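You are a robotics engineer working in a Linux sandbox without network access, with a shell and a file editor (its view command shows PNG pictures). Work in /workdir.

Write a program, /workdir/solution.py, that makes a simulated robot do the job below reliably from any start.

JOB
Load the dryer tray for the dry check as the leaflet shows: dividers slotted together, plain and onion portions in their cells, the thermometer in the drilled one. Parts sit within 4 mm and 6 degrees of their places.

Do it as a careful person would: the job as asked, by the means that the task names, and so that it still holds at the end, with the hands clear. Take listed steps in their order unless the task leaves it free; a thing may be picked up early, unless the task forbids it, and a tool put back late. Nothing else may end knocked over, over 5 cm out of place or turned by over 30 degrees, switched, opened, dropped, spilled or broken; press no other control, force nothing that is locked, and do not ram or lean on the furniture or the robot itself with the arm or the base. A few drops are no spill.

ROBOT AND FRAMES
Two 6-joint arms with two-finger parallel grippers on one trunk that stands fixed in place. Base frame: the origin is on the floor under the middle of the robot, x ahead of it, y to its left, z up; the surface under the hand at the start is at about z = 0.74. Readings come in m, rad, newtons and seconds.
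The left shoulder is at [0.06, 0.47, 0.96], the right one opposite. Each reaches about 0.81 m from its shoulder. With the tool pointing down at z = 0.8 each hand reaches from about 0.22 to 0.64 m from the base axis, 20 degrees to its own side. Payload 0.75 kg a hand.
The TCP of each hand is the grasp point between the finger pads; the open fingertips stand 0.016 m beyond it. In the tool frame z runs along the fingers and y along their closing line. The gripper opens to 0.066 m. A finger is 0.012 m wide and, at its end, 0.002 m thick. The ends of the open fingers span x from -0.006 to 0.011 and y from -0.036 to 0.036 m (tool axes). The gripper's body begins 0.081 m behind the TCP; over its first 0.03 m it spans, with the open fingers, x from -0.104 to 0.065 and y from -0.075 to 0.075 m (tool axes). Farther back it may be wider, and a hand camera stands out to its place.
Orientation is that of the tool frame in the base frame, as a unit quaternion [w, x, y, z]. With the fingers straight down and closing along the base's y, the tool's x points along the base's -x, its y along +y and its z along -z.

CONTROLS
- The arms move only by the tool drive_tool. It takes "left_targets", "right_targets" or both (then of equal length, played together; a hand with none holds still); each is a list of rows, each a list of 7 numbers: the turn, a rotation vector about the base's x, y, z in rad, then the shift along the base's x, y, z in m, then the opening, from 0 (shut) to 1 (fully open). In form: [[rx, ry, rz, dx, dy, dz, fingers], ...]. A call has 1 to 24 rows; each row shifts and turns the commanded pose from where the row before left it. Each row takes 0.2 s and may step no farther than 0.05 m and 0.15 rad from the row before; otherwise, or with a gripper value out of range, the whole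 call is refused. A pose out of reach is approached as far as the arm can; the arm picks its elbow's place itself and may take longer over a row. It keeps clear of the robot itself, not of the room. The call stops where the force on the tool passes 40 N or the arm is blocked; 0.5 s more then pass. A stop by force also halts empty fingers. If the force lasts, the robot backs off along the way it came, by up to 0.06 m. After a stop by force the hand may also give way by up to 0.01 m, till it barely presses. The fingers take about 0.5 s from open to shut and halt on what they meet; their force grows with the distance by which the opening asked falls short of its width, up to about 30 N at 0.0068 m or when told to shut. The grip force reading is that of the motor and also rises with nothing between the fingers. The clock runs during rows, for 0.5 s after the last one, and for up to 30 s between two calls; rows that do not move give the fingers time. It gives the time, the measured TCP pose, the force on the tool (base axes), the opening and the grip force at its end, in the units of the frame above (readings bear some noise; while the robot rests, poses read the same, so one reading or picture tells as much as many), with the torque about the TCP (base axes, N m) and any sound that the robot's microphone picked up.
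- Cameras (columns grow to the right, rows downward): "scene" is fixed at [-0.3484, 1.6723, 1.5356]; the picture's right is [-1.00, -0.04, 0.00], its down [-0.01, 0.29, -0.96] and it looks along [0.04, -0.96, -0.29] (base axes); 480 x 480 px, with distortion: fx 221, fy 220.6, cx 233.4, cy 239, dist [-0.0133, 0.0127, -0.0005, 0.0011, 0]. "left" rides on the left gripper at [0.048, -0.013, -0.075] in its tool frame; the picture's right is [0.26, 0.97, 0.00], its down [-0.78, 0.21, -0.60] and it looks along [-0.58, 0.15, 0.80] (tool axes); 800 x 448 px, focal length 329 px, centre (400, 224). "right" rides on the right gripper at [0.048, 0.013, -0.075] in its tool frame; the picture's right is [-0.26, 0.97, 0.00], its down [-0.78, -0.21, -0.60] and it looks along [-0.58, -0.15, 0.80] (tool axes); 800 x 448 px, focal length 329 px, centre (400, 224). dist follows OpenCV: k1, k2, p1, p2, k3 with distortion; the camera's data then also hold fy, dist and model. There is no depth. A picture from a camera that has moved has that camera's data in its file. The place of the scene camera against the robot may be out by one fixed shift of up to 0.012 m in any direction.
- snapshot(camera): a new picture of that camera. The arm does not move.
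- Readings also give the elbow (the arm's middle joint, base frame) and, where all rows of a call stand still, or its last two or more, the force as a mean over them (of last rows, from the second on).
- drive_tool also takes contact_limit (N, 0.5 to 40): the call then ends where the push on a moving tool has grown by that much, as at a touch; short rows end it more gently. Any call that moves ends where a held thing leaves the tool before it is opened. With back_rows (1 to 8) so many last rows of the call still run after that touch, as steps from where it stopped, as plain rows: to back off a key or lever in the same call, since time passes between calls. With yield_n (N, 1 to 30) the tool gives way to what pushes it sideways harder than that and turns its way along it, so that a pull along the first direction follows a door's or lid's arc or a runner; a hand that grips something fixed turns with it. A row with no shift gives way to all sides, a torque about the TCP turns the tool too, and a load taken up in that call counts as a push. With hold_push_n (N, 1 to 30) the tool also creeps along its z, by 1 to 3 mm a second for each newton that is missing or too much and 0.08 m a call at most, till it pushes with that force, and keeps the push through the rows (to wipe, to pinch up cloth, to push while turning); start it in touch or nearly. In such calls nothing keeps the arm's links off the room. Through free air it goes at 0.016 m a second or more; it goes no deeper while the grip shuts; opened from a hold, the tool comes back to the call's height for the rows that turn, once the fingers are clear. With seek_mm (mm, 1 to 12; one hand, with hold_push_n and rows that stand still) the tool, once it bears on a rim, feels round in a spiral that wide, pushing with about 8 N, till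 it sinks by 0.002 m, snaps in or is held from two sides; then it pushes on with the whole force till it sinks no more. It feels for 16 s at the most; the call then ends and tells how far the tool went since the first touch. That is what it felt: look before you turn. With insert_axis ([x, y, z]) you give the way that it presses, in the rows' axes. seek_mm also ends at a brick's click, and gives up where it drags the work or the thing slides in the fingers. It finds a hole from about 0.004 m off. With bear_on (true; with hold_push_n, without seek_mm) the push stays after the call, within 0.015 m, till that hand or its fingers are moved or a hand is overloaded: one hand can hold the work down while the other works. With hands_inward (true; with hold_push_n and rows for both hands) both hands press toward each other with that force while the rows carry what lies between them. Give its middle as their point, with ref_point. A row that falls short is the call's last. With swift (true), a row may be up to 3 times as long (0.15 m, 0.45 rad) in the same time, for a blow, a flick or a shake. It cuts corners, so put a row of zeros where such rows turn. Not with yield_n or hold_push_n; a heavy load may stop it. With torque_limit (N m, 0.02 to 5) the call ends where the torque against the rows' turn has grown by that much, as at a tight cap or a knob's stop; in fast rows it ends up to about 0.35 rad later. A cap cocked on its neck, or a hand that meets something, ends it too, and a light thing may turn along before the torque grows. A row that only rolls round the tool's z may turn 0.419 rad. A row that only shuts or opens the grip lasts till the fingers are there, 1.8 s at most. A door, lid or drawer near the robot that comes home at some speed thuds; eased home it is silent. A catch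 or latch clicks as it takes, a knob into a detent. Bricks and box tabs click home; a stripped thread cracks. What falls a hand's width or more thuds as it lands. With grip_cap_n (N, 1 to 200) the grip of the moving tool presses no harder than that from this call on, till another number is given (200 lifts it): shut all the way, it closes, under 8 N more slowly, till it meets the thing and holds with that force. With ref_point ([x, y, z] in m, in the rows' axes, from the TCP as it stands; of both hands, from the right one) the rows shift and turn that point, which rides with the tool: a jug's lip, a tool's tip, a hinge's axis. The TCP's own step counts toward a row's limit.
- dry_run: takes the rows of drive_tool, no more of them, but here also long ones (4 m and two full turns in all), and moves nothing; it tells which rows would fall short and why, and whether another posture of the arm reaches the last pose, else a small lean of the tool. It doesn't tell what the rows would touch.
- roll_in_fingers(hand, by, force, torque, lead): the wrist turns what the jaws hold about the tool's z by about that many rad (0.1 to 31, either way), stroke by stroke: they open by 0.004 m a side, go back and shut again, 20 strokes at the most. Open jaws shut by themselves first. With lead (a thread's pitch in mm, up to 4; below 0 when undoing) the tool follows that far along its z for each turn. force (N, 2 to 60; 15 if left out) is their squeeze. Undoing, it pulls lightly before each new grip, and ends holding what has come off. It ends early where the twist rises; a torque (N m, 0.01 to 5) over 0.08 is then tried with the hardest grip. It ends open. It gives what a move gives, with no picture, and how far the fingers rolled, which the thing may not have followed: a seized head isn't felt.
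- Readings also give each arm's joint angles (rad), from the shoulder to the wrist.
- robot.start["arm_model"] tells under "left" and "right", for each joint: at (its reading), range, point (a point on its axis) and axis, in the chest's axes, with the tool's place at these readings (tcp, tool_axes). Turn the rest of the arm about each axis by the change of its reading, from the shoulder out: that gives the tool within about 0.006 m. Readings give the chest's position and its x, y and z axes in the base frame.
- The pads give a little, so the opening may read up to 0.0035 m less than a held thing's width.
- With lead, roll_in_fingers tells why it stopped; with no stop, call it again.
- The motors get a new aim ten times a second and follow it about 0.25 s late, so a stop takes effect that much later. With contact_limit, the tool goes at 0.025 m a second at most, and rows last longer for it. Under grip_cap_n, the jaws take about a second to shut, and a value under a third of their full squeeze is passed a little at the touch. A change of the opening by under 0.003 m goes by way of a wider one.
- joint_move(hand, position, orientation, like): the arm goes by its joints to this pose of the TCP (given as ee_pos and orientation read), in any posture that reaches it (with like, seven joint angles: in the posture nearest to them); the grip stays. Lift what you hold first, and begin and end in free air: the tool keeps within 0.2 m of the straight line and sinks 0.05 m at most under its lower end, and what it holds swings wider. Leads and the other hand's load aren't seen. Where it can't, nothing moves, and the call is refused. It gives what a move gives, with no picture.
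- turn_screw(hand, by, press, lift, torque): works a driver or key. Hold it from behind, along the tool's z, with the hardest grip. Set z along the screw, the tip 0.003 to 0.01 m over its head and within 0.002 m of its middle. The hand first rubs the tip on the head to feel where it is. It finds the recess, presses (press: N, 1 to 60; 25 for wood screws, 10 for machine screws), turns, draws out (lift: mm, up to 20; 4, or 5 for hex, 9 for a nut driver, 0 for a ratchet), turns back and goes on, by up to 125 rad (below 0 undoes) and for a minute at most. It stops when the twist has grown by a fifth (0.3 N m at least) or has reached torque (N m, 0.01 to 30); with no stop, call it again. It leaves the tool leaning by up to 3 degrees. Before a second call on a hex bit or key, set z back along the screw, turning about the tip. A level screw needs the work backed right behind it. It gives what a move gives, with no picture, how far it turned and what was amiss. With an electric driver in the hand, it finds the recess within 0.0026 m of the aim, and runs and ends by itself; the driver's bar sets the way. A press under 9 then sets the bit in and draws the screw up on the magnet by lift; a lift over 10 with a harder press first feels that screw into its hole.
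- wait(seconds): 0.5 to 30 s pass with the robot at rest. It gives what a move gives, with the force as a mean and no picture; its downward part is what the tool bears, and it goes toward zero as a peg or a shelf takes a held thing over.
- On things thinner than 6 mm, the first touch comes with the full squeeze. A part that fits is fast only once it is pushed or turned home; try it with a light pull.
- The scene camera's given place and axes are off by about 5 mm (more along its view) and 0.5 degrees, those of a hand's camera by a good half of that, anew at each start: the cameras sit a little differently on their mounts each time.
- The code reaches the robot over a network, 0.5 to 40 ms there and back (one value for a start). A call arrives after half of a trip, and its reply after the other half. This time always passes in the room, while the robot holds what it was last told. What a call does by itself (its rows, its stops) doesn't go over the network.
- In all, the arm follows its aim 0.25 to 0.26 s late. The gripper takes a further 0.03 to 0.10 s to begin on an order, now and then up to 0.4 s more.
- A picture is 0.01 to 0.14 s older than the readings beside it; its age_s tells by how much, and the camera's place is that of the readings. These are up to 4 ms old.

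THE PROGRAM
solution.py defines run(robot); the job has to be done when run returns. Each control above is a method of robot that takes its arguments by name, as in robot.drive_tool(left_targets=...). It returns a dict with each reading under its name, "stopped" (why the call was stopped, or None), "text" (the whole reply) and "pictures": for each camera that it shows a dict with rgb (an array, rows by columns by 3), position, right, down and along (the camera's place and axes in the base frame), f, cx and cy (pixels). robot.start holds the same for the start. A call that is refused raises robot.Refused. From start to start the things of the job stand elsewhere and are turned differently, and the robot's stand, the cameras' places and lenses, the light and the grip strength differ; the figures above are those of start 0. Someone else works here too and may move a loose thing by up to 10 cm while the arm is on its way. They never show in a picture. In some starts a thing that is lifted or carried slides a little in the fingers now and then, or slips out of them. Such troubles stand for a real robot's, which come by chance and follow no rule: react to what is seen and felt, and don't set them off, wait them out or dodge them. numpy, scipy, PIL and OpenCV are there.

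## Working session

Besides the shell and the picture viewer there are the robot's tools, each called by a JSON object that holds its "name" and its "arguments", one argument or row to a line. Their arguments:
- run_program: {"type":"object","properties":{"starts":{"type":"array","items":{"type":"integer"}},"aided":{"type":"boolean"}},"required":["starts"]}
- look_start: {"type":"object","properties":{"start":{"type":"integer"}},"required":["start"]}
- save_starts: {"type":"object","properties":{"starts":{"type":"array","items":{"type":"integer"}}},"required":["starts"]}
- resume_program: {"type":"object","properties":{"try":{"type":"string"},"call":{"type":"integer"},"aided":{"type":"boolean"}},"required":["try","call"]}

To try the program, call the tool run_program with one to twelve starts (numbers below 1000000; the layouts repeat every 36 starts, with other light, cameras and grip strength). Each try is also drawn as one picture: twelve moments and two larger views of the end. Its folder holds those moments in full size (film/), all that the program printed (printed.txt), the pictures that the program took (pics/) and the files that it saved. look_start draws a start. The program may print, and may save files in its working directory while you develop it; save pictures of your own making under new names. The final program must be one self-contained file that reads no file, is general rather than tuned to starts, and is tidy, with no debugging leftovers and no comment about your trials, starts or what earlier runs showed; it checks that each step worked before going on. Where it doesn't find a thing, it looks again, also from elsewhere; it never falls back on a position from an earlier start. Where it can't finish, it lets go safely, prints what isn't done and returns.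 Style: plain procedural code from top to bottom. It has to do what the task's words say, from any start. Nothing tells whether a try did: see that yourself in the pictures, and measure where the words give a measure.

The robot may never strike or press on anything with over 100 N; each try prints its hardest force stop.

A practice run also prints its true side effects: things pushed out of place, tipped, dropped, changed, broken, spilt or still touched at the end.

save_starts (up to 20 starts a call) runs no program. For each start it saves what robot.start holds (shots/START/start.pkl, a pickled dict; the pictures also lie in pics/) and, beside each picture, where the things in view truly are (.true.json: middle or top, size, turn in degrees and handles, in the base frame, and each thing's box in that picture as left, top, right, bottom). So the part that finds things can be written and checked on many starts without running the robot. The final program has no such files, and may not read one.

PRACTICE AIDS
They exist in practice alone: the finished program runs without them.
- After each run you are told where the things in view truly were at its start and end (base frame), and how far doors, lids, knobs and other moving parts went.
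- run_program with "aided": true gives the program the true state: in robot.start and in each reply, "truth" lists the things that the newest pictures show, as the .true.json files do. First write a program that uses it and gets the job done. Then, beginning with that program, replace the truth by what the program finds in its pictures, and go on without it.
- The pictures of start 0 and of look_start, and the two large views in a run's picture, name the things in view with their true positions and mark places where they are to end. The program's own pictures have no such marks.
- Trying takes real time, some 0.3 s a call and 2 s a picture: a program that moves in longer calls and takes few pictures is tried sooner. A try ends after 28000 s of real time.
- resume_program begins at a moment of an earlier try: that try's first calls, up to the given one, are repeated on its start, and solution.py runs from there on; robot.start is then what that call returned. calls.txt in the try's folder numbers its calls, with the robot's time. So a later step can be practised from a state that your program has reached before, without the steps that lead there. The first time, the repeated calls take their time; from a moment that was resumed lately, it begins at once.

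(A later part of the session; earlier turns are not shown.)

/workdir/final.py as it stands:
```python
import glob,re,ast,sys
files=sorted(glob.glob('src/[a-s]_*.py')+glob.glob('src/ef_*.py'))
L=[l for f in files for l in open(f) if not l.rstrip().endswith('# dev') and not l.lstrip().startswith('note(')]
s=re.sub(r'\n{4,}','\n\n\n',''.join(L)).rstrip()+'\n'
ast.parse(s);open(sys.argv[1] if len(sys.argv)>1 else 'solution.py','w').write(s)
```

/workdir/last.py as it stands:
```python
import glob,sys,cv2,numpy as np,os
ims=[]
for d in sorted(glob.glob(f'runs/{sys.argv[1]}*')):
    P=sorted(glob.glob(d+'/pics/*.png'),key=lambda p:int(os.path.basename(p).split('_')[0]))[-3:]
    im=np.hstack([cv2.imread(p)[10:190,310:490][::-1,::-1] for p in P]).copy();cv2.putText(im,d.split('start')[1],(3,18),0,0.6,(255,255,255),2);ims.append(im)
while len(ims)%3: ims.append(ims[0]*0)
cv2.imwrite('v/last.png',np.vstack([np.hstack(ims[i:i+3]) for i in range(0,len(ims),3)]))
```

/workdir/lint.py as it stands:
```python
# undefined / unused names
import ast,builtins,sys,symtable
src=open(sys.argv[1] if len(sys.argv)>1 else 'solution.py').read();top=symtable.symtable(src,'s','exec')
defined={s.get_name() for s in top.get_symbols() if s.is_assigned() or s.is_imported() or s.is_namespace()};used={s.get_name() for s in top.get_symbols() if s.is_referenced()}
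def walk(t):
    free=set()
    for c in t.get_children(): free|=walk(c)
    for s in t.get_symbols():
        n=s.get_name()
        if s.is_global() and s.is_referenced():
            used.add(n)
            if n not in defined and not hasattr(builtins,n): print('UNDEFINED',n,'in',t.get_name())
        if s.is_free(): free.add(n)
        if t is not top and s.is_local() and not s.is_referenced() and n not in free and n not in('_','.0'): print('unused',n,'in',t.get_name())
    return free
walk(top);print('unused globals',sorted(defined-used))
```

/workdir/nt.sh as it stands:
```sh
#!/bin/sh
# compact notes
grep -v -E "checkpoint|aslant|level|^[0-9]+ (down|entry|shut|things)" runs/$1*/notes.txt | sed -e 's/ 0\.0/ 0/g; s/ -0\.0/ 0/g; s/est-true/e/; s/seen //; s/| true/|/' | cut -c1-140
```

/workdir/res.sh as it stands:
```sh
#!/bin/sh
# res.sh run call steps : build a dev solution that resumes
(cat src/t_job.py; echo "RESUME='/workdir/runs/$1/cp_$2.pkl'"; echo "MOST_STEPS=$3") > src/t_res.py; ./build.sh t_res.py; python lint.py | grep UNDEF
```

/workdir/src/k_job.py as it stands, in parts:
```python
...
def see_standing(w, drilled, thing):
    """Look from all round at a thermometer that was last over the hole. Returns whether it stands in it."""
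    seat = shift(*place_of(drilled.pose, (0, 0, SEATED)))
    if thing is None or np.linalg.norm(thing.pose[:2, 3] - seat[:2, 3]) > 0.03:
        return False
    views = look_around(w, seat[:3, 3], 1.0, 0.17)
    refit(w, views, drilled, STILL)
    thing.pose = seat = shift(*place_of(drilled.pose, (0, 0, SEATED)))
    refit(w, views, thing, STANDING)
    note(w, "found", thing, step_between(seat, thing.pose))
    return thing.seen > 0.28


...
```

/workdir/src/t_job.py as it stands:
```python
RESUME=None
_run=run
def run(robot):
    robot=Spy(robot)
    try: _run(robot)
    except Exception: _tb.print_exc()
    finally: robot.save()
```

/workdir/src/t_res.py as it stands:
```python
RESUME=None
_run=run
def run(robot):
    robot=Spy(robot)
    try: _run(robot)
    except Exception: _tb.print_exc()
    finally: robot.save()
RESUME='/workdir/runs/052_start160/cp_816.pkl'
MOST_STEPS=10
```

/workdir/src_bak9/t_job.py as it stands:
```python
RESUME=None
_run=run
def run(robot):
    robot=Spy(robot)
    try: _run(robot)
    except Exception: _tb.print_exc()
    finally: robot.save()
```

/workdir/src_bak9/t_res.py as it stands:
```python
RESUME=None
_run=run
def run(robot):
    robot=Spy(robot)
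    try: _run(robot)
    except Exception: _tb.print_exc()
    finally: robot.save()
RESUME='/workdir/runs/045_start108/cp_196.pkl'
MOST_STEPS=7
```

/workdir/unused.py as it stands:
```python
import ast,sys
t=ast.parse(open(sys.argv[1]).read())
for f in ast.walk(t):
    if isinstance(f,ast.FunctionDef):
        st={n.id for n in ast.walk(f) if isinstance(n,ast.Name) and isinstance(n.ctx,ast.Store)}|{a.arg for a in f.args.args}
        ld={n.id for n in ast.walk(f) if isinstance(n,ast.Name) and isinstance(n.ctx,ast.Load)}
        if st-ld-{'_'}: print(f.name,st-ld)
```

```bash
cd /workdir && ./nt.sh 054_start153 | grep -v "^   " | head -40; ./res.sh 052_start160 816 10
```

```text
682 found thermo -3.6 -4.4 -1.0 3.3 12.6 0 0.17 at 481.7 -77.8 790.4 tilt 13.0
689 spot 481.7 -77.8 756.0 -> 458.9 -68.1 786.4 tilt 93 08 09 08
689 spot 481.7 -77.8 756.0 -> 531.1 -35.7 773.3 tilt 180 0.35 0.20 0.28
689 offer 1.5008031032064044 0
694 before thermo -0.6 2.2 -0.1 0 0 0 0.60 at 530.5 -33.5 773.2 tilt 179.9
699 meeting 0.6791558434225985 0
705 held thermo -0.3 0.1 0.9 0.4 2.4 -0.3 0.46 at 350.5 1.0 996.0 tilt 74.3 ([0.335, 008, 0.992], 73)
707 meet thermometer -0.1 -0.4 1.1 
713 held thermo -0.3 -0.7 -0.4 0.4 -1.1 -0.2 0.55 at 349.5 -0.2 993.8 tilt 73.0 ([0.333, 007, 0.989], 74)
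721 hole [('right', '0.5 -0.2'), ('left', '-0.3 -0.6')] 
721 held thermo -0.7 -0.1 0.9 0.2 -0.2 -0.1 0.48 at 484.8 -73.6 824.9 tilt 0.1 ([0.48, 075, 0.809], 1)
723 lower thermometer -0.5 -0.4 -0.9 
730 placed thermo 0.5 0.4 0.9 0 -0.1 -0.3
766 inspect tray-home -0.7 1.2 0.2 0 0 0.1 0.59
772 found thermo 3.4 -3.1 -0.2 8.1 6.4 0 0.56 at 488.5 -75.9 791.3 tilt 10.3
776 before thermo 0.1 0.1 -0.1 0 0 0 0.56 at 488.6 -75.8 791.2 tilt 10.3
792 hole [('right', '0.3 1.9'), ('left', '-0.9 1.6')] 
792 held thermo -0.4 0 -0.6 -0.1 0 0.1 0.43 at 486.2 -71.1 830.8 tilt 0.2 ([0.482, 074, 0.814], 3)
795 lower thermometer -0.6 0.5 0 
802 placed thermo 0.6 -0.5 0 0 0 -0.1
838 inspect tray-home -0.7 1.2 0.3 0 0 0.1 0.59
844 found thermo 1.3 4.1 -0.3 -8.9 1.2 0 0.56 at 486.4 -70.9 791.3 tilt 8.9
848 before thermo 0.1 0.1 -0.1 0 0 0 0.53 at 486.5 -70.7 791.2 tilt 8.9
860 hole [('right', '1.2 -0.4'), ('left', '0.4 -1.1')] 
860 held thermo -0.5 -1.4 -0.1 -0.3 1.0 0.2 0.51 at 486.5 -75.1 831.4 tilt 1.0 ([0.481, 076, 0.815], 1)
863 lower thermometer 0.4 -0.4 -0.4 
870 placed thermo -0.4 0.3 0.4 -0.3 -0.1 -0.3
906 inspect tray-home -0.7 1.1 0.4 0 0 0.1 0.59
912 found thermo 0.9 1.5 -0.1 -2.9 0.1 0 0.54 at 485.0 -72.9 791.6 tilt 2.9
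```

{"name": "resume_program", "arguments": {
  "try": "052_start160",
  "call": 816,
  "aided": true
}}

```text
start 160: the program ran to its end; ended at 1566 s after 232 calls; force stops 0; side effects: none; picture: runs/055_start160/film.png
truly, at the start (base frame, m): dryer tray middle [0.529, 0.07, 0.758], turned -90.0 degrees; long divider middle [0.38, 0.07, 0.756], turned -90.0 degrees; cross divider middle [0.282, -0.024, 0.756], turned 93.0 degrees; cross divider middle [0.338, 0.185, 0.756], turned -90.0 degrees; cross divider middle [0.338, -0.045, 0.756], turned -90.0 degrees; plain beef portion middle [0.341, 0.384, 0.759], turned -176.0 degrees; plain beef portion middle [0.289, 0.537, 0.757], turned 95.0 degrees; plain beef portion middle [0.616, 0.519, 0.759], turned 143.0 degrees; plain beef portion middle [0.505, 0.442, 0.759], turned -110.0 degrees; onion beef portion middle [0.307, -0.231, 0.759], turned -89.0 degrees; onion beef portion middle [0.307, -0.353, 0.759], turned 27.0 degrees; onion beef portion middle [0.456, -0.245, 0.759], turned -5.0 degrees; onion beef portion middle [0.456, -0.335, 0.759], turned 2.0 degrees; onion beef portion middle [0.556, -0.282, 0.759], turned 90.0 degrees; drilled onion portion middle [0.573, -0.406, 0.756], turned 55.0 degrees; button thermometer middle [0.405, 0.455, 0.768], turned -166.0 degrees
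truly, at the end (base frame, m): dryer tray middle [0.529, 0.072, 0.758], turned -89.0 degrees; long divider middle [0.528, 0.073, 0.759], turned -90.0 degrees; cross divider middle [0.527, 0.22, 0.759], turned -179.0 degrees; cross divider middle [0.529, -0.074, 0.759], turned 1.0 degrees; cross divider middle [0.528, 0.122, 0.759], turned -179.0 degrees; cross divider middle [0.528, 0.023, 0.759], turned 1.0 degrees; plain beef portion middle [0.573, 0.27, 0.762], turned -90.0 degrees; plain beef portion middle [0.48, 0.269, 0.762], turned 90.0 degrees; plain beef portion middle [0.574, 0.17, 0.762], turned 91.0 degrees; plain beef portion middle [0.48, 0.17, 0.762], turned -86.0 degrees; onion beef portion middle [0.577, -0.126, 0.762], turned -90.0 degrees; onion beef portion middle [0.484, -0.027, 0.762], turned 91.0 degrees; onion beef portion middle [0.483, 0.073, 0.762], turned 90.0 degrees; onion beef portion middle [0.577, -0.025, 0.762], turned 90.0 degrees; onion beef portion middle [0.576, 0.074, 0.762], turned 90.0 degrees; drilled onion portion middle [0.484, -0.125, 0.762], turned -89.0 degrees
Trouble: the thermometer is not in the fingers
The tray is loaded.
calls 1048 pictures 96 real s 667 cpu 46
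```

```bash
cd /workdir && ./nt.sh 055_start160 | grep -v "^   " | head -40
```

```text
822 found thermo -1.3 8.1 1.4 8.5 12.9 0 0.23 at 489.3 -108.3 792.7 tilt 15.5
829 spot 489.3 -108.3 756.0 -> 448.3 -114.5 766.0 tilt 131 0.13 0.25 0.36
829 spot 489.3 -108.3 756.0 -> 484.7 -111.9 788.4 tilt 59 0.10 0.21 0.14
829 offer 23.54370816959011 0
834 before thermo -1.8 1.0 0.2 0 0 0 0.71 at 446.5 -113.6 766.2 tilt 130.5
839 TROUBLE the thermometer is not in the fingers 
878 inspect tray-home 0.3 1.7 0.2 0 0 0.5 0.59
878 == plan drilled right lean10 off16 yaw91 cost 9.4 from 493.4 -114.4 762.1 gap 071 wanted 091
881 before portion 0.1 -0.1 0 0 0 0 0.73/0.53 n74 drilled 0.94 09 q42 | 193 -44 4 y-1 t0 e -0.2 2.2 -0.8 y0.8
889 slid portion 0 -0.6 -3.3 
894 slid to portion 0.5 0.7 0 0 0 0 0.77/0.55 n74 | 196 -47 4 y-0 t0 e 0 1.1 -0.5 y-0.0
930 inspect tray-home 0.4 1.7 0.3 0 0 0.5 0.60
936 spot 446.5 -113.6 756.0 -> 448.0 -114.2 765.8 tilt 130 0.21 0.32 0.51
936 offer  0
939 before thermo -0.3 -1.3 0 0 0 0 0.54 at 447.7 -115.5 765.8 tilt 129.6
947 held thermo 0.1 -0.5 -0.5 -0.3 1.8 0.4 0.34 at 356.2 7.1 791.7 tilt 127.6
949 lower thermometer -0.4 0.1 -2.0 
954 placed thermo 0.5 -0.2 2.0 -0.1 0 0
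963 spot 356.7 7.0 756.0 -> 363.2 0.2 752.6 tilt 180 0.45 0.16 0.37
963 offer 022525691802233495 0
967 before thermo 1.0 -0.7 0 0 0 0 0.48 at 364.2 -0.5 752.7 tilt 179.9 ([0.36, 006, 0.768], 180)
973 meeting 1.208972895491941 0
978 held thermo 0.2 0.6 -0.7 0.2 0.5 0 0.50 at 352.1 3.8 987.8 tilt 105.4 ([0.337, 006, 0.991], 105)
980 meet thermometer -0.5 0.2 1.1 
986 held thermo -3.4 -0.6 4.4 -0.2 -0.7 0.1 0.39 at 349.2 7.9 982.8 tilt 104.8 ([0.335, 007, 0.99], 108)
994 hole [('right', '0.3 0.4'), ('left', '-0.4 -2.7')] 
994 held thermo 2.0 0.2 -3.8 -1.0 1.4 0.6 0.51 at 486.4 -119.6 827.5 tilt 1.6 ([0.481, -0.127, 0.811], 3)
997 lower thermometer 1.3 -0.1 -1.1 
1004 placed thermo -1.3 0.1 1.1 -0.1 0.1 0.1
1040 inspect tray-home 0.4 1.6 0.3 0 0 0.5 0.59
1046 found thermo -0.6 -1.9 -0.4 3.1 0.7 0 0.55 at 488.5 -119.0 791.5 tilt 3.2
```

```bash
cd /workdir && grep -H "found thermo" runs/04[6-9]*/notes.txt runs/05*/notes.txt | sed -E 's/runs\/([^/]*)\/notes.txt:([0-9]+).*seen ([0-9.]+).*tilt ([0-9.]+)(.*)/\3 \1 \2 \4 \5/' | sort -n | awk 'NR<=12{print} END{print NR}'
```

```text
0.17 053_start153 682 13.3 
0.17 054_start153 682 13.0 
0.23 055_start160 822 15.5 
0.52 050_start117 956 9.3 
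0.53 050_start125 800 4.4 
0.53 052_start150 1050 9.7 
0.53 052_start150 853 10.7 
0.53 052_start150 977 10.6 
0.53 052_start157 1182 4.3 
0.54 050_start113 679 10.4 
0.54 050_start117 1022 5.6 
0.54 050_start117 1093 5.1 
68
```

```bash
cd /workdir && sed -i 's/return thing.seen > 0.28/return thing.seen > 0.35/' src/k_job.py && python final.py && python lint.py | grep UNDEF; python unused.py solution.py; awk 'length>120' solution.py; grep -n -E "note\(|# dev|RESUME|pickle|truth" solution.py; diff clean_v1.py solution.py; cp solution.py clean_v2.py; cp -r src src_bak10
```

```text
840a841,847
> def near_steel(view):
>     """A mask of the pixels that are clear of the fingers and on or beside something bright and colourless."""
>     coloured = np.max([colours_of(view)[colour] for colour in ("brown", "blue", "green", "dark")], axis=0)
>     steel = cv2.erode(np.uint8(255 * (cv2.blur(coloured, (3, 3)) < 128)), np.ones((3, 3), np.uint8))
>     return clear_of_fingers(view) & cv2.dilate(steel, np.ones((11, 11), np.uint8))
> 
> 
1283a1291
> CLEARLY = 0.29
1386c1394,1396
<     """Look closely at these spots till one shows the thermometer lying there. Returns it, if found."""
---
>     """Look closely at these spots till one clearly shows the thermometer lying there, or else go by the likeliest.
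>     Among the portions it stands out less: there the search is wider, and only a clear match counts."""
>     best, found = 0.18, []
1388,1396c1398,1408
<         views = look_around(w, spot, 0.6, 0.17)
<         if len(views) > 1:
<             on_tray = over_tray(w, *spot[:2])
<             masks = [clear_of_fingers(view) if on_tray else clear_of_known(w, view) for view in views]
<             score, pose = match_lying(w, views, masks, spot, 0.018)
<             if score > (0.27 if on_tray else 0.18):
<                 w.things.append(new_thing("thermometer", pose))
<                 return w.things[-1]
<     return None
---
>         views, on_tray = look_around(w, spot, 0.6, 0.17), over_tray(w, *spot[:2])
>         if len(views) < 2:
>             continue
>         masks = [near_steel(view) if on_tray else clear_of_known(w, view) for view in views]
>         for x, y in itertools.product((-0.036, 0, 0.036) if on_tray else [0], repeat=2):
>             score, pose = match_lying(w, views, masks, spot + (x, y, 0), 0.018)
>             if score > max(best, CLEARLY * on_tray):
>                 best, found = score, [new_thing("thermometer", pose)]
>         if best > CLEARLY:
>             break
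>     w.things += found
1399,1401c1411,1412
< def seek_thermometer(w):
<     """Find the thermometer anew: where it was last, then round there, then all over the table."""
<     last, thing = the(w, "thermometer"), None
---
> def likely_spots(w, last):
>     """Where to look for the thermometer: where it was last, then round there, then all over the table."""
1403d1413
<         forget(w, last)
1405,1409c1415,1424
<         thing = find_thermometer(w, [spot]) or find_thermometer(w, odd_spots(w, look_around(w, spot, distance=0.26), 2))
<     if thing is None:
<         w.surveys += 1
<         thing = find_thermometer(w, odd_spots(w, survey(w, w.surveys), 4))
<     if thing is None:
---
>         yield spot
>         yield from odd_spots(w, look_around(w, spot, distance=0.26), 2)
>     w.surveys += 1
>     yield from odd_spots(w, survey(w, w.surveys), 4)
> 
> 
> def seek_thermometer(w, last):
>     forget(w, last)
>     find_thermometer(w, likely_spots(w, last))
>     if the(w, "thermometer") is None:
1411c1426
<     return thing
---
>     return the(w, "thermometer")
1985c2000
<     """Look at a thermometer that was put in the hole from all round. Returns whether it stands there."""
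---
>     """Look from all round at a thermometer that was last over the hole. Returns whether it stands in it."""
1987c2002
<     if thing is None or np.linalg.norm(thing.pose[:3, 3] - seat[:3, 3]) > 0.03:
---
>     if thing is None or np.linalg.norm(thing.pose[:2, 3] - seat[:2, 3]) > 0.03:
1993c2008
<     return thing.seen > 0.28
---
>     return thing.seen > 0.35
2019c2034
<     thing = seek_thermometer(w)
---
>     thing = seek_thermometer(w, thing)
2114c2129
<         except (Trouble, robot.Refused) as trouble:
---
>         except (Trouble, robot.Refused, ValueError) as trouble:
```

{"name": "run_program", "arguments": {
  "starts": [361,363,365,368,370,372,376,380,387,389,392,394]
}}

```text
start 361: the program ran to its end; ended at 2093 s after 1429 calls; force stops 1, the hardest at 40 N; side effects: none; picture: runs/056_start361/film.png
truly, at the start (base frame, m): dryer tray middle [0.579, 0.02, 0.758], turned -90.0 degrees; long divider middle [0.431, 0.02, 0.756], turned -90.0 degrees; cross divider middle [0.348, 0.135, 0.756], turned -90.0 degrees; cross divider middle [0.348, -0.095, 0.756], turned -90.0 degrees; cross divider middle [0.388, 0.135, 0.756], turned -90.0 degrees; cross divider middle [0.388, -0.095, 0.756], turned -90.0 degrees; plain beef portion middle [0.331, 0.331, 0.759], turned -86.0 degrees; plain beef portion middle [0.406, 0.425, 0.759], turned -3.0 degrees; plain beef portion middle [0.449, 0.54, 0.751], turned -1.0 degrees; plain beef portion middle [0.565, 0.509, 0.755], turned -69.0 degrees; onion beef portion middle [0.386, -0.295, 0.759], turned 3.0 degrees; onion beef portion middle [0.345, -0.452, 0.756], turned -74.0 degrees; onion beef portion middle [0.448, -0.507, 0.751], turned -105.0 degrees; onion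 beef portion middle [0.507, -0.36, 0.759], turned 99.0 degrees; onion beef portion middle [0.626, -0.295, 0.759], turned 3.0 degrees; button thermometer middle [0.63, 0.33, 0.768], turned -177.0 degrees
truly, at the end (base frame, m): dryer tray middle [0.579, 0.021, 0.758], turned -90.0 degrees; long divider middle [0.58, 0.021, 0.759], turned -90.0 degrees; cross divider middle [0.579, 0.169, 0.759], turned -180.0 degrees; cross divider middle [0.58, -0.126, 0.759], turned 0.0 degrees; cross divider middle [0.58, 0.071, 0.759], turned 0.0 degrees; cross divider middle [0.579, -0.028, 0.759], turned -180.0 degrees; plain beef portion middle [0.532, 0.218, 0.762], turned -89.0 degrees; plain beef portion middle [0.624, 0.219, 0.762], turned -90.0 degrees; plain beef portion middle [0.533, 0.118, 0.762], turned 90.0 degrees; plain beef portion middle [0.627, 0.119, 0.762], turned -91.0 degrees; onion beef portion middle [0.532, -0.078, 0.762], turned 90.0 degrees; onion beef portion middle [0.627, -0.175, 0.762], turned -90.0 degrees; onion beef portion middle [0.626, -0.076, 0.762], turned -90.0 degrees; onion beef portion middle [0.533, 0.021, 0.762], turned 90.0 degrees; onion beef portion middle [0.626, 0.021, 0.762], turned 91.0 degrees; drilled onion portion middle [0.533, -0.176, 0.762], turned -90.0 degrees
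The tray is loaded.

start 363: the program ran to its end; ended at 1271 s after 840 calls; force stops 0; side effects: none; picture: runs/056_start363/film.png
truly, at the start (base frame, m): dryer tray middle [0.579, 0.07, 0.758], turned -90.0 degrees; long divider middle [0.431, 0.07, 0.756], turned -90.0 degrees; cross divider middle [0.348, 0.185, 0.756], turned -90.0 degrees; cross divider middle [0.348, -0.045, 0.756], turned -90.0 degrees; cross divider middle [0.388, 0.185, 0.756], turned -90.0 degrees; cross divider middle [0.388, -0.045, 0.756], turned -90.0 degrees; plain beef portion middle [0.462, 0.429, 0.759], turned 161.0 degrees; plain beef portion middle [0.359, 0.545, 0.756], turned 167.0 degrees; plain beef portion middle [0.716, 0.417, 0.755], turned 96.0 degrees; plain beef portion middle [0.59, 0.499, 0.759], turned -5.0 degrees; onion beef portion middle [0.386, -0.245, 0.759], turned 3.0 degrees; onion beef portion middle [0.35, -0.393, 0.757], turned 24.0 degrees; onion beef portion middle [0.506, -0.245, 0.759], turned -5.0 degrees; onion beef portion middle [0.453, -0.356, 0.759], turned 94.0 degrees; onion beef portion middle [0.626, -0.245, 0.759], turned 3.0 degrees; drilled onion portion middle [0.644, -0.412, 0.756], turned -36.0 degrees
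truly, at the end (base frame, m): dryer tray middle [0.578, 0.072, 0.758], turned -90.0 degrees; long divider middle [0.577, 0.072, 0.759], turned -90.0 degrees; cross divider middle [0.577, 0.219, 0.759], turned -179.0 degrees; cross divider middle [0.578, -0.076, 0.759], turned -180.0 degrees; cross divider middle [0.577, 0.121, 0.759], turned 1.0 degrees; cross divider middle [0.578, 0.023, 0.759], turned 2.0 degrees; plain beef portion middle [0.531, 0.17, 0.762], turned -89.0 degrees; plain beef portion middle [0.622, 0.27, 0.762], turned -89.0 degrees; plain beef portion middle [0.53, 0.266, 0.762], turned 90.0 degrees; plain beef portion middle [0.623, 0.172, 0.762], turned -89.0 degrees; onion beef portion middle [0.533, -0.027, 0.762], turned -90.0 degrees; onion beef portion middle [0.626, -0.124, 0.762], turned 90.0 degrees; onion beef portion middle [0.53, 0.071, 0.762], turned 90.0 degrees; onion beef portion middle [0.626, -0.026, 0.762], turned 90.0 degrees; onion beef portion middle [0.625, 0.074, 0.762], turned 90.0 degrees; drilled onion portion middle [0.533, -0.126, 0.762], turned -89.0 degrees
The tray is loaded.

start 365: the program ran to its end; ended at 1067 s after 710 calls; force stops 0; side effects: none; picture: runs/056_start365/film.png
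truly, at the start (base frame, m): dryer tray middle [0.529, 0.02, 0.758], turned -90.0 degrees; long divider middle [0.38, 0.02, 0.756], turned -90.0 degrees; cross divider middle [0.281, 0.155, 0.756], turned 92.0 degrees; cross divider middle [0.297, -0.095, 0.756], turned -90.0 degrees; cross divider middle [0.338, 0.135, 0.756], turned -90.0 degrees; cross divider middle [0.338, -0.095, 0.756], turned -90.0 degrees; plain beef portion middle [0.303, 0.317, 0.759], turned 98.0 degrees; plain beef portion middle [0.323, 0.453, 0.759], turned 17.0 degrees; plain beef portion middle [0.481, 0.335, 0.759], turned -2.0 degrees; plain beef portion middle [0.515, 0.504, 0.756], turned 64.0 degrees; onion beef portion middle [0.336, -0.295, 0.759], turned 3.0 degrees; onion beef portion middle [0.311, -0.412, 0.759], turned -138.0 degrees; onion beef portion middle [0.446, -0.372, 0.759], turned 7.0 degrees; onion beef portion middle [0.469, -0.468, 0.751], turned 171.0 degrees; onion beef portion middle [0.576, -0.295, 0.759], turned 3.0 degrees; drilled onion portion middle [0.576, -0.385, 0.759], turned -2.0 degrees
truly, at the end (base frame, m): dryer tray middle [0.529, 0.021, 0.758], turned -90.0 degrees; long divider middle [0.528, 0.021, 0.759], turned -90.0 degrees; cross divider middle [0.528, 0.168, 0.759], turned 1.0 degrees; cross divider middle [0.528, -0.127, 0.759], turned 0.0 degrees; cross divider middle [0.529, 0.07, 0.759], turned 180.0 degrees; cross divider middle [0.528, -0.028, 0.759], turned -180.0 degrees; plain beef portion middle [0.576, 0.217, 0.762], turned 90.0 degrees; plain beef portion middle [0.481, 0.217, 0.762], turned 90.0 degrees; plain beef portion middle [0.483, 0.12, 0.762], turned -90.0 degrees; plain beef portion middle [0.575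, 0.12, 0.762], turned -89.0 degrees; onion beef portion middle [0.484, -0.077, 0.762], turned -90.0 degrees; onion beef portion middle [0.576, -0.175, 0.762], turned -91.0 degrees; onion beef portion middle [0.482, 0.022, 0.762], turned 91.0 degrees; onion beef portion middle [0.577, -0.077, 0.762], turned 90.0 degrees; onion beef portion middle [0.575, 0.022, 0.762], turned 90.0 degrees; drilled onion portion middle [0.483, -0.176, 0.762], turned -90.0 degrees
The tray is loaded.

start 368: the program ran to its end; ended at 1421 s after 969 calls; force stops 0; side effects: none; picture: runs/056_start368/film.png
truly, at the start (base frame, m): dryer tray middle [0.529, 0.02, 0.758], turned -90.0 degrees; long divider middle [0.381, 0.02, 0.756], turned -90.0 degrees; cross divider middle [0.298, 0.135, 0.756], turned -90.0 degrees; cross divider middle [0.277, -0.083, 0.756], turned 80.0 degrees; cross divider middle [0.329, 0.171, 0.756], turned 92.0 degrees; cross divider middle [0.338, -0.095, 0.756], turned -90.0 degrees; plain beef portion middle [0.357, 0.531, 0.751], turned -19.0 degrees; plain beef portion middle [0.322, 0.405, 0.759], turned 15.0 degrees; plain beef portion middle [0.447, 0.389, 0.759], turned 27.0 degrees; plain beef portion middle [0.5, 0.495, 0.756], turned -15.0 degrees; onion beef portion middle [0.303, -0.25, 0.759], turned 0.0 degrees; onion beef portion middle [0.335, -0.434, 0.758], turned -172.0 degrees; onion beef portion middle [0.456, -0.295, 0.759], turned -5.0 degrees; onion beef portion middle [0.456, -0.385, 0.759], turned 2.0 degrees; onion beef portion middle [0.597, -0.407, 0.759], turned -75.0 degrees; drilled onion portion middle [0.484, -0.512, 0.751], turned 152.0 degrees
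truly, at the end (base frame, m): dryer tray middle [0.529, 0.021, 0.758], turned -90.0 degrees; long divider middle [0.527, 0.021, 0.759], turned -90.0 degrees; cross divider middle [0.527, 0.168, 0.759], turned -180.0 degrees; cross divider middle [0.527, -0.127, 0.759], turned 0.0 degrees; cross divider middle [0.527, 0.07, 0.759], turned 1.0 degrees; cross divider middle [0.527, -0.029, 0.759], turned 180.0 degrees; plain beef portion middle [0.575, 0.217, 0.762], turned -90.0 degrees; plain beef portion middle [0.481, 0.218, 0.762], turned 90.0 degrees; plain beef portion middle [0.482, 0.119, 0.762], turned 90.0 degrees; plain beef portion middle [0.575, 0.118, 0.762], turned -90.0 degrees; onion beef portion middle [0.577, 0.021, 0.762], turned -90.0 degrees; onion beef portion middle [0.576, -0.175, 0.762], turned -91.0 degrees; onion beef portion middle [0.577, -0.076, 0.762], turned 89.0 degrees; onion beef portion middle [0.482, -0.078, 0.762], turned -90.0 degrees; onion beef portion middle [0.482, 0.02, 0.762], turned -90.0 degrees; drilled onion portion middle [0.482, -0.177, 0.762], turned 89.0 degrees
Trouble: a move was stopped: stopped in row 6 (left hand): the held thing left the tool; the commanded pose is now the measured one
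The tray is loaded.

start 370: the program ran to its end; ended at 1255 s after 853 calls; force stops 0; side effects: none; picture: runs/056_start370/film.png
truly, at the start (base frame, m): dryer tray middle [0.536, 0.024, 0.758], turned -90.0 degrees; long divider middle [0.388, 0.023, 0.756], turned -90.0 degrees; cross divider middle [0.305, 0.138, 0.756], turned -90.0 degrees; cross divider middle [0.305, -0.092, 0.756], turned -90.0 degrees; cross divider middle [0.345, 0.138, 0.756], turned -90.0 degrees; cross divider middle [0.345, -0.092, 0.756], turned -90.0 degrees; plain beef portion middle [0.377, 0.365, 0.759], turned -79.0 degrees; plain beef portion middle [0.316, 0.493, 0.756], turned 152.0 degrees; plain beef portion middle [0.49, 0.375, 0.759], turned 170.0 degrees; plain beef portion middle [0.542, 0.488, 0.757], turned -148.0 degrees; onion beef portion middle [0.344, -0.292, 0.759], turned 3.0 degrees; onion beef portion middle [0.336, -0.426, 0.759], turned 169.0 degrees; onion beef portion middle [0.464, -0.291, 0.759], turned -5.0 degrees; onion beef portion middle [0.563, -0.468, 0.751], turned 167.0 degrees; onion beef portion middle [0.584, -0.291, 0.759], turned 3.0 degrees; drilled onion portion middle [0.584, -0.381, 0.759], turned -2.0 degrees
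truly, at the end (base frame, m): dryer tray middle [0.537, 0.024, 0.758], turned -90.0 degrees; long divider middle [0.536, 0.024, 0.759], turned -90.0 degrees; cross divider middle [0.537, 0.172, 0.759], turned -179.0 degrees; cross divider middle [0.536, -0.123, 0.759], turned 0.0 degrees; cross divider middle [0.537, 0.073, 0.759], turned -1.0 degrees; cross divider middle [0.536, -0.026, 0.759], turned 180.0 degrees; plain beef portion middle [0.583, 0.222, 0.762], turned -90.0 degrees; plain beef portion middle [0.491, 0.221, 0.762], turned 91.0 degrees; plain beef portion middle [0.49, 0.123, 0.762], turned 90.0 degrees; plain beef portion middle [0.584, 0.122, 0.762], turned 90.0 degrees; onion beef portion middle [0.49, -0.072, 0.762], turned -90.0 degrees; onion beef portion middle [0.583, -0.172, 0.762], turned -90.0 degrees; onion beef portion middle [0.584, -0.073, 0.762], turned 90.0 degrees; onion beef portion middle [0.489, 0.025, 0.762], turned -90.0 degrees; onion beef portion middle [0.583, 0.026, 0.762], turned 90.0 degrees; drilled onion portion middle [0.491, -0.171, 0.762], turned 89.0 degrees
The tray is loaded.

start 372: the program ran to its end; ended at 2006 s after 1359 calls; force stops 0; side effects: none; picture: runs/056_start372/film.png
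truly, at the start (base frame, m): dryer tray middle [0.579, 0.07, 0.758], turned -90.0 degrees; long divider middle [0.431, 0.07, 0.756], turned -90.0 degrees; cross divider middle [0.348, 0.185, 0.756], turned -90.0 degrees; cross divider middle [0.348, -0.045, 0.756], turned -90.0 degrees; cross divider middle [0.388, 0.185, 0.756], turned -90.0 degrees; cross divider middle [0.388, -0.045, 0.756], turned -90.0 degrees; plain beef portion middle [0.346, 0.356, 0.759], turned 50.0 degrees; plain beef portion middle [0.392, 0.544, 0.756], turned 164.0 degrees; plain beef portion middle [0.531, 0.385, 0.759], turned -2.0 degrees; plain beef portion middle [0.553, 0.519, 0.759], turned 28.0 degrees; onion beef portion middle [0.334, -0.239, 0.759], turned 102.0 degrees; onion beef portion middle [0.362, -0.389, 0.758], turned 81.0 degrees; onion beef portion middle [0.506, -0.245, 0.759], turned -5.0 degrees; onion beef portion middle [0.52, -0.403, 0.756], turned 89.0 degrees; onion beef portion middle [0.626, -0.245, 0.759], turned 3.0 degrees; drilled onion portion middle [0.61, -0.368, 0.759], turned -176.0 degrees
truly, at the end (base frame, m): dryer tray middle [0.579, 0.07, 0.758], turned -90.0 degrees; long divider middle [0.577, 0.07, 0.759], turned -90.0 degrees; cross divider middle [0.578, 0.218, 0.759], turned -180.0 degrees; cross divider middle [0.577, -0.077, 0.759], turned -180.0 degrees; cross divider middle [0.577, 0.021, 0.759], turned 1.0 degrees; cross divider middle [0.578, 0.12, 0.759], turned 0.0 degrees; plain beef portion middle [0.534, 0.266, 0.762], turned 90.0 degrees; plain beef portion middle [0.628, 0.268, 0.762], turned -90.0 degrees; plain beef portion middle [0.533, 0.167, 0.762], turned 90.0 degrees; plain beef portion middle [0.626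, 0.168, 0.762], turned -90.0 degrees; onion beef portion middle [0.627, -0.125, 0.762], turned -90.0 degrees; onion beef portion middle [0.532, -0.027, 0.762], turned 90.0 degrees; onion beef portion middle [0.533, 0.071, 0.762], turned 89.0 degrees; onion beef portion middle [0.626, -0.029, 0.762], turned 89.0 degrees; onion beef portion middle [0.627, 0.07, 0.762], turned 90.0 degrees; drilled onion portion middle [0.533, -0.127, 0.762], turned -91.0 degrees
The tray is loaded.

start 376: the program ran to its end; ended at 1208 s after 808 calls; force stops 0; side effects: none; picture: runs/056_start376/film.png
truly, at the start (base frame, m): dryer tray middle [0.529, 0.07, 0.758], turned -90.0 degrees; long divider middle [0.38, 0.07, 0.756], turned -90.0 degrees; cross divider middle [0.298, 0.185, 0.756], turned -90.0 degrees; cross divider middle [0.282, -0.024, 0.756], turned 93.0 degrees; cross divider middle [0.338, 0.185, 0.756], turned -90.0 degrees; cross divider middle [0.338, -0.045, 0.756], turned -90.0 degrees; plain beef portion middle [0.341, 0.384, 0.759], turned -176.0 degrees; plain beef portion middle [0.289, 0.537, 0.757], turned 95.0 degrees; plain beef portion middle [0.616, 0.519, 0.759], turned 143.0 degrees; plain beef portion middle [0.505, 0.442, 0.759], turned -110.0 degrees; onion beef portion middle [0.307, -0.231, 0.759], turned -89.0 degrees; onion beef portion middle [0.307, -0.353, 0.759], turned 27.0 degrees; onion beef portion middle [0.456, -0.245, 0.759], turned -5.0 degrees; onion beef portion middle [0.456, -0.335, 0.759], turned 2.0 degrees; onion beef portion middle [0.556, -0.282, 0.759], turned 90.0 degrees; drilled onion portion middle [0.573, -0.406, 0.756], turned 55.0 degrees
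truly, at the end (base frame, m): dryer tray middle [0.528, 0.071, 0.758], turned -90.0 degrees; long divider middle [0.529, 0.071, 0.759], turned -89.0 degrees; cross divider middle [0.527, 0.218, 0.759], turned -180.0 degrees; cross divider middle [0.53, -0.076, 0.759], turned 0.0 degrees; cross divider middle [0.529, 0.12, 0.759], turned -179.0 degrees; cross divider middle [0.529, 0.022, 0.759], turned 1.0 degrees; plain beef portion middle [0.574, 0.269, 0.762], turned -89.0 degrees; plain beef portion middle [0.48, 0.267, 0.762], turned 90.0 degrees; plain beef portion middle [0.573, 0.169, 0.762], turned 90.0 degrees; plain beef portion middle [0.48, 0.17, 0.762], turned -90.0 degrees; onion beef portion middle [0.573, -0.125, 0.762], turned -90.0 degrees; onion beef portion middle [0.481, -0.028, 0.762], turned 90.0 degrees; onion beef portion middle [0.482, 0.07, 0.762], turned 90.0 degrees; onion beef portion middle [0.574, -0.026, 0.762], turned -90.0 degrees; onion beef portion middle [0.575, 0.072, 0.762], turned 90.0 degrees; drilled onion portion middle [0.48, -0.128, 0.762], turned 91.0 degrees
The tray is loaded.

start 380: the program ran to its end; ended at 1381 s after 913 calls; force stops 1, the hardest at 40 N; side effects: none; picture: runs/056_start380/film.png
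truly, at the start (base frame, m): dryer tray middle [0.536, 0.028, 0.758], turned -91.0 degrees; long divider middle [0.388, 0.03, 0.756], turned -91.0 degrees; cross divider middle [0.306, 0.146, 0.756], turned -91.0 degrees; cross divider middle [0.303, -0.084, 0.756], turned -91.0 degrees; cross divider middle [0.346, 0.146, 0.756], turned -91.0 degrees; cross divider middle [0.343, -0.084, 0.756], turned -91.0 degrees; plain beef portion middle [0.367, 0.346, 0.759], turned 3.0 degrees; plain beef portion middle [0.339, 0.451, 0.759], turned -97.0 degrees; plain beef portion middle [0.495, 0.362, 0.759], turned -10.0 degrees; plain beef portion middle [0.584, 0.5, 0.756], turned 134.0 degrees; onion beef portion middle [0.338, -0.284, 0.759], turned 2.0 degrees; onion beef portion middle [0.355, -0.486, 0.751], turned 88.0 degrees; onion beef portion middle [0.597, -0.49, 0.751], turned -129.0 degrees; onion beef portion middle [0.452, -0.507, 0.751], turned -68.0 degrees; onion beef portion middle [0.578, -0.288, 0.759], turned 2.0 degrees; drilled onion portion middle [0.454, -0.311, 0.759], turned -108.0 degrees
truly, at the end (base frame, m): dryer tray middle [0.537, 0.027, 0.758], turned -91.0 degrees; long divider middle [0.536, 0.027, 0.759], turned -91.0 degrees; cross divider middle [0.539, 0.175, 0.759], turned 179.0 degrees; cross divider middle [0.533, -0.12, 0.759], turned 0.0 degrees; cross divider middle [0.536, -0.022, 0.759], turned 179.0 degrees; cross divider middle [0.538, 0.076, 0.759], turned 0.0 degrees; plain beef portion middle [0.586, 0.223, 0.762], turned 89.0 degrees; plain beef portion middle [0.493, 0.226, 0.762], turned -91.0 degrees; plain beef portion middle [0.491, 0.126, 0.762], turned -91.0 degrees; plain beef portion middle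 [0.585, 0.125, 0.762], turned 89.0 degrees; onion beef portion middle [0.581, -0.17, 0.762], turned -91.0 degrees; onion beef portion middle [0.488, -0.071, 0.762], turned 89.0 degrees; onion beef portion middle [0.584, 0.026, 0.762], turned -91.0 degrees; onion beef portion middle [0.583, -0.071, 0.762], turned 89.0 degrees; onion beef portion middle [0.49, 0.027, 0.762], turned 89.0 degrees; drilled onion portion middle [0.487, -0.169, 0.762], turned -91.0 degrees
Trouble: the cross does not go down into its place
Trouble: a move was stopped: stopped in row 2 (left hand): the force on the tool passed its limit at 40 N (the readings are from after the stop); the commanded pose is now the measured one
Trouble: the cross is not where it was
The tray is loaded.

start 387: the program ran to its end; ended at 1141 s after 777 calls; force stops 0; side effects: none; picture: runs/056_start387/film.png
truly, at the start (base frame, m): dryer tray middle [0.579, -0.03, 0.758], turned -90.0 degrees; long divider middle [0.431, -0.03, 0.756], turned -90.0 degrees; cross divider middle [0.347, 0.085, 0.756], turned -90.0 degrees; cross divider middle [0.323, -0.181, 0.756], turned 80.0 degrees; cross divider middle [0.387, 0.085, 0.756], turned -90.0 degrees; cross divider middle [0.388, -0.145, 0.756], turned -90.0 degrees; plain beef portion middle [0.405, 0.285, 0.759], turned 4.0 degrees; plain beef portion middle [0.359, 0.391, 0.759], turned -146.0 degrees; plain beef portion middle [0.53, 0.285, 0.759], turned -2.0 degrees; plain beef portion middle [0.554, 0.458, 0.755], turned 140.0 degrees; onion beef portion middle [0.386, -0.345, 0.759], turned 3.0 degrees; onion beef portion middle [0.378, -0.514, 0.756], turned -38.0 degrees; onion beef portion middle [0.502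, -0.367, 0.759], turned 60.0 degrees; onion beef portion middle [0.513, -0.471, 0.759], turned 170.0 degrees; onion beef portion middle [0.626, -0.345, 0.759], turned 3.0 degrees; drilled onion portion middle [0.674, -0.495, 0.757], turned -88.0 degrees
truly, at the end (base frame, m): dryer tray middle [0.579, -0.029, 0.758], turned -90.0 degrees; long divider middle [0.579, -0.029, 0.759], turned -90.0 degrees; cross divider middle [0.578, 0.021, 0.759], turned 0.0 degrees; cross divider middle [0.579, 0.119, 0.759], turned -179.0 degrees; cross divider middle [0.578, -0.078, 0.759], turned -180.0 degrees; cross divider middle [0.578, -0.176, 0.759], turned 0.0 degrees; plain beef portion middle [0.626, 0.168, 0.762], turned -90.0 degrees; plain beef portion middle [0.534, 0.168, 0.762], turned -90.0 degrees; plain beef portion middle [0.533, 0.069, 0.762], turned -90.0 degrees; plain beef portion middle [0.625, 0.068, 0.762], turned 90.0 degrees; onion beef portion middle [0.533, -0.127, 0.762], turned 89.0 degrees; onion beef portion middle [0.626, -0.226, 0.762], turned 89.0 degrees; onion beef portion middle [0.627, -0.127, 0.762], turned 90.0 degrees; onion beef portion middle [0.532, -0.028, 0.762], turned -90.0 degrees; onion beef portion middle [0.626, -0.029, 0.762], turned 89.0 degrees; drilled onion portion middle [0.532, -0.226, 0.762], turned -90.0 degrees
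The tray is loaded.

start 389: the program ran to its end; ended at 1463 s after 1001 calls; force stops 0; side effects: none; picture: runs/056_start389/film.png
truly, at the start (base frame, m): dryer tray middle [0.579, 0.07, 0.758], turned -90.0 degrees; long divider middle [0.43, 0.07, 0.756], turned -90.0 degrees; cross divider middle [0.348, 0.185, 0.756], turned -90.0 degrees; cross divider middle [0.348, -0.045, 0.756], turned -90.0 degrees; cross divider middle [0.388, 0.185, 0.756], turned -90.0 degrees; cross divider middle [0.388, -0.045, 0.756], turned -90.0 degrees; plain beef portion middle [0.406, 0.385, 0.759], turned 4.0 degrees; plain beef portion middle [0.406, 0.475, 0.759], turned -3.0 degrees; plain beef portion middle [0.531, 0.385, 0.759], turned -2.0 degrees; plain beef portion middle [0.529, 0.523, 0.759], turned -68.0 degrees; onion beef portion middle [0.374, -0.252, 0.759], turned -100.0 degrees; onion beef portion middle [0.348, -0.427, 0.751], turned 164.0 degrees; onion beef portion middle [0.607, -0.461, 0.751], turned -175.0 degrees; onion beef portion middle [0.471, -0.397, 0.757], turned 136.0 degrees; onion beef portion middle [0.626, -0.245, 0.759], turned 3.0 degrees; drilled onion portion middle [0.626, -0.335, 0.759], turned -2.0 degrees
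truly, at the end (base frame, m): dryer tray middle [0.579, 0.07, 0.758], turned -90.0 degrees; long divider middle [0.578, 0.07, 0.759], turned -91.0 degrees; cross divider middle [0.58, 0.217, 0.759], turned -180.0 degrees; cross divider middle [0.577, -0.078, 0.759], turned 179.0 degrees; cross divider middle [0.579, 0.119, 0.759], turned 179.0 degrees; cross divider middle [0.578, 0.022, 0.759], turned -2.0 degrees; plain beef portion middle [0.627, 0.266, 0.762], turned -90.0 degrees; plain beef portion middle [0.535, 0.267, 0.762], turned 90.0 degrees; plain beef portion middle [0.627, 0.168, 0.762], turned -91.0 degrees; plain beef portion middle [0.534, 0.17, 0.762], turned -90.0 degrees; onion beef portion middle [0.53, -0.028, 0.762], turned -91.0 degrees; onion beef portion middle [0.626, -0.126, 0.762], turned 89.0 degrees; onion beef portion middle [0.533, 0.071, 0.762], turned -91.0 degrees; onion beef portion middle [0.625, -0.028, 0.762], turned -91.0 degrees; onion beef portion middle [0.626, 0.071, 0.762], turned 90.0 degrees; drilled onion portion middle [0.531, -0.128, 0.762], turned -90.0 degrees
Trouble: a move was stopped: stopped in row 6 (right hand): the held thing left the tool; the commanded pose is now the measured one
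The tray is loaded.

start 392: the program ran to its end; ended at 2040 s after 1315 calls; force stops 0; side effects: none; picture: runs/056_start392/film.png
truly, at the start (base frame, m): dryer tray middle [0.529, 0.02, 0.758], turned -90.0 degrees; long divider middle [0.381, 0.02, 0.756], turned -90.0 degrees; cross divider middle [0.298, 0.135, 0.756], turned -90.0 degrees; cross divider middle [0.298, -0.095, 0.756], turned -90.0 degrees; cross divider middle [0.338, 0.135, 0.756], turned -90.0 degrees; cross divider middle [0.338, -0.095, 0.756], turned -90.0 degrees; plain beef portion middle [0.367, 0.337, 0.759], turned 170.0 degrees; plain beef portion middle [0.357, 0.552, 0.751], turned -19.0 degrees; plain beef portion middle [0.501, 0.353, 0.759], turned -76.0 degrees; plain beef portion middle [0.48, 0.493, 0.756], turned -98.0 degrees; onion beef portion middle [0.336, -0.295, 0.759], turned 3.0 degrees; onion beef portion middle [0.331, -0.437, 0.758], turned 30.0 degrees; onion beef portion middle [0.456, -0.295, 0.759], turned -5.0 degrees; onion beef portion middle [0.438, -0.469, 0.755], turned 102.0 degrees; onion beef portion middle [0.576, -0.295, 0.759], turned 3.0 degrees; drilled onion portion middle [0.552, -0.398, 0.759], turned -162.0 degrees
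truly, at the end (base frame, m): dryer tray middle [0.529, 0.021, 0.758], turned -89.0 degrees; long divider middle [0.529, 0.023, 0.759], turned -90.0 degrees; cross divider middle [0.529, 0.17, 0.759], turned 180.0 degrees; cross divider middle [0.53, -0.125, 0.759], turned 0.0 degrees; cross divider middle [0.529, 0.071, 0.759], turned -179.0 degrees; cross divider middle [0.529, -0.027, 0.759], turned -180.0 degrees; plain beef portion middle [0.575, 0.219, 0.762], turned 91.0 degrees; plain beef portion middle [0.48, 0.218, 0.762], turned -89.0 degrees; plain beef portion middle [0.576, 0.12, 0.762], turned -89.0 degrees; plain beef portion middle [0.481, 0.119, 0.762], turned -89.0 degrees; onion beef portion middle [0.484, -0.077, 0.762], turned -89.0 degrees; onion beef portion middle [0.578, -0.174, 0.762], turned 90.0 degrees; onion beef portion middle [0.579, -0.076, 0.762], turned 90.0 degrees; onion beef portion middle [0.481, 0.022, 0.762], turned 91.0 degrees; onion beef portion middle [0.576, 0.024, 0.762], turned 90.0 degrees; drilled onion portion middle [0.485, -0.175, 0.762], turned -89.0 degrees
Trouble: the portion is not where it was
Trouble: the portion is not where it was put
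Trouble: the thermometer is not in the fingers
Trouble: the thermometer is not in the fingers
Trouble: the thermometer is not in the fingers
The tray is loaded.

start 394: the program ran to its end; ended at 1517 s after 1000 calls; force stops 0; side effects: none; picture: runs/056_start394/film.png
truly, at the start (base frame, m): dryer tray middle [0.579, -0.03, 0.758], turned -90.0 degrees; long divider middle [0.431, -0.03, 0.756], turned -90.0 degrees; cross divider middle [0.331, 0.137, 0.756], turned 77.0 degrees; cross divider middle [0.342, -0.113, 0.756], turned -91.0 degrees; cross divider middle [0.387, 0.085, 0.756], turned -90.0 degrees; cross divider middle [0.388, -0.145, 0.756], turned -90.0 degrees; plain beef portion middle [0.381, 0.281, 0.759], turned -170.0 degrees; plain beef portion middle [0.405, 0.375, 0.759], turned -3.0 degrees; plain beef portion middle [0.504, 0.285, 0.759], turned -2.0 degrees; plain beef portion middle [0.733, 0.306, 0.755], turned 180.0 degrees; onion beef portion middle [0.506, -0.539, 0.751], turned 1.0 degrees; onion beef portion middle [0.386, -0.435, 0.759], turned -4.0 degrees; onion beef portion middle [0.337, -0.313, 0.759], turned 98.0 degrees; onion beef portion middle [0.503, -0.39, 0.759], turned -104.0 degrees; onion beef portion middle [0.626, -0.345, 0.759], turned 3.0 degrees; drilled onion portion middle [0.672, -0.526, 0.755], turned 128.0 degrees
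truly, at the end (base frame, m): dryer tray middle [0.578, -0.03, 0.758], turned -90.0 degrees; long divider middle [0.578, -0.031, 0.759], turned -90.0 degrees; cross divider middle [0.577, 0.116, 0.759], turned 0.0 degrees; cross divider middle [0.578, -0.179, 0.759], turned -1.0 degrees; cross divider middle [0.577, 0.018, 0.759], turned 0.0 degrees; cross divider middle [0.578, -0.08, 0.759], turned -180.0 degrees; plain beef portion middle [0.625, 0.166, 0.762], turned -90.0 degrees; plain beef portion middle [0.532, 0.165, 0.762], turned 90.0 degrees; plain beef portion middle [0.533, 0.067, 0.762], turned -90.0 degrees; plain beef portion middle [0.626, 0.069, 0.762], turned 92.0 degrees; onion beef portion middle [0.532, -0.03, 0.762], turned 90.0 degrees; onion beef portion middle [0.533, -0.129, 0.762], turned 90.0 degrees; onion beef portion middle [0.626, -0.226, 0.762], turned 90.0 degrees; onion beef portion middle [0.626, -0.127, 0.762], turned -90.0 degrees; onion beef portion middle [0.627, -0.031, 0.762], turned 90.0 degrees; drilled onion portion middle [0.532, -0.229, 0.762], turned 90.0 degrees
The tray is loaded.
```

```bash
cd /workdir; python last.py 056; for s in 368 389; do grep -n -i "left the tool\|stopped" runs/056_start$s/calls.txt | head -3; done; head -5 runs/056_start368/calls.txt; ls runs/056_start368/pics | head -8; ls runs/056_start368/pics | wc -l
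```

```text
1 2.6 s drive_tool
2 2.6 s snapshot
3 2.6 s snapshot
4 5.1 s drive_tool
5 5.2 s snapshot
000_left.json
000_left.png
000_right.json
000_right.png
000_scene.json
000_scene.png
002_left.json
002_left.png
692
```

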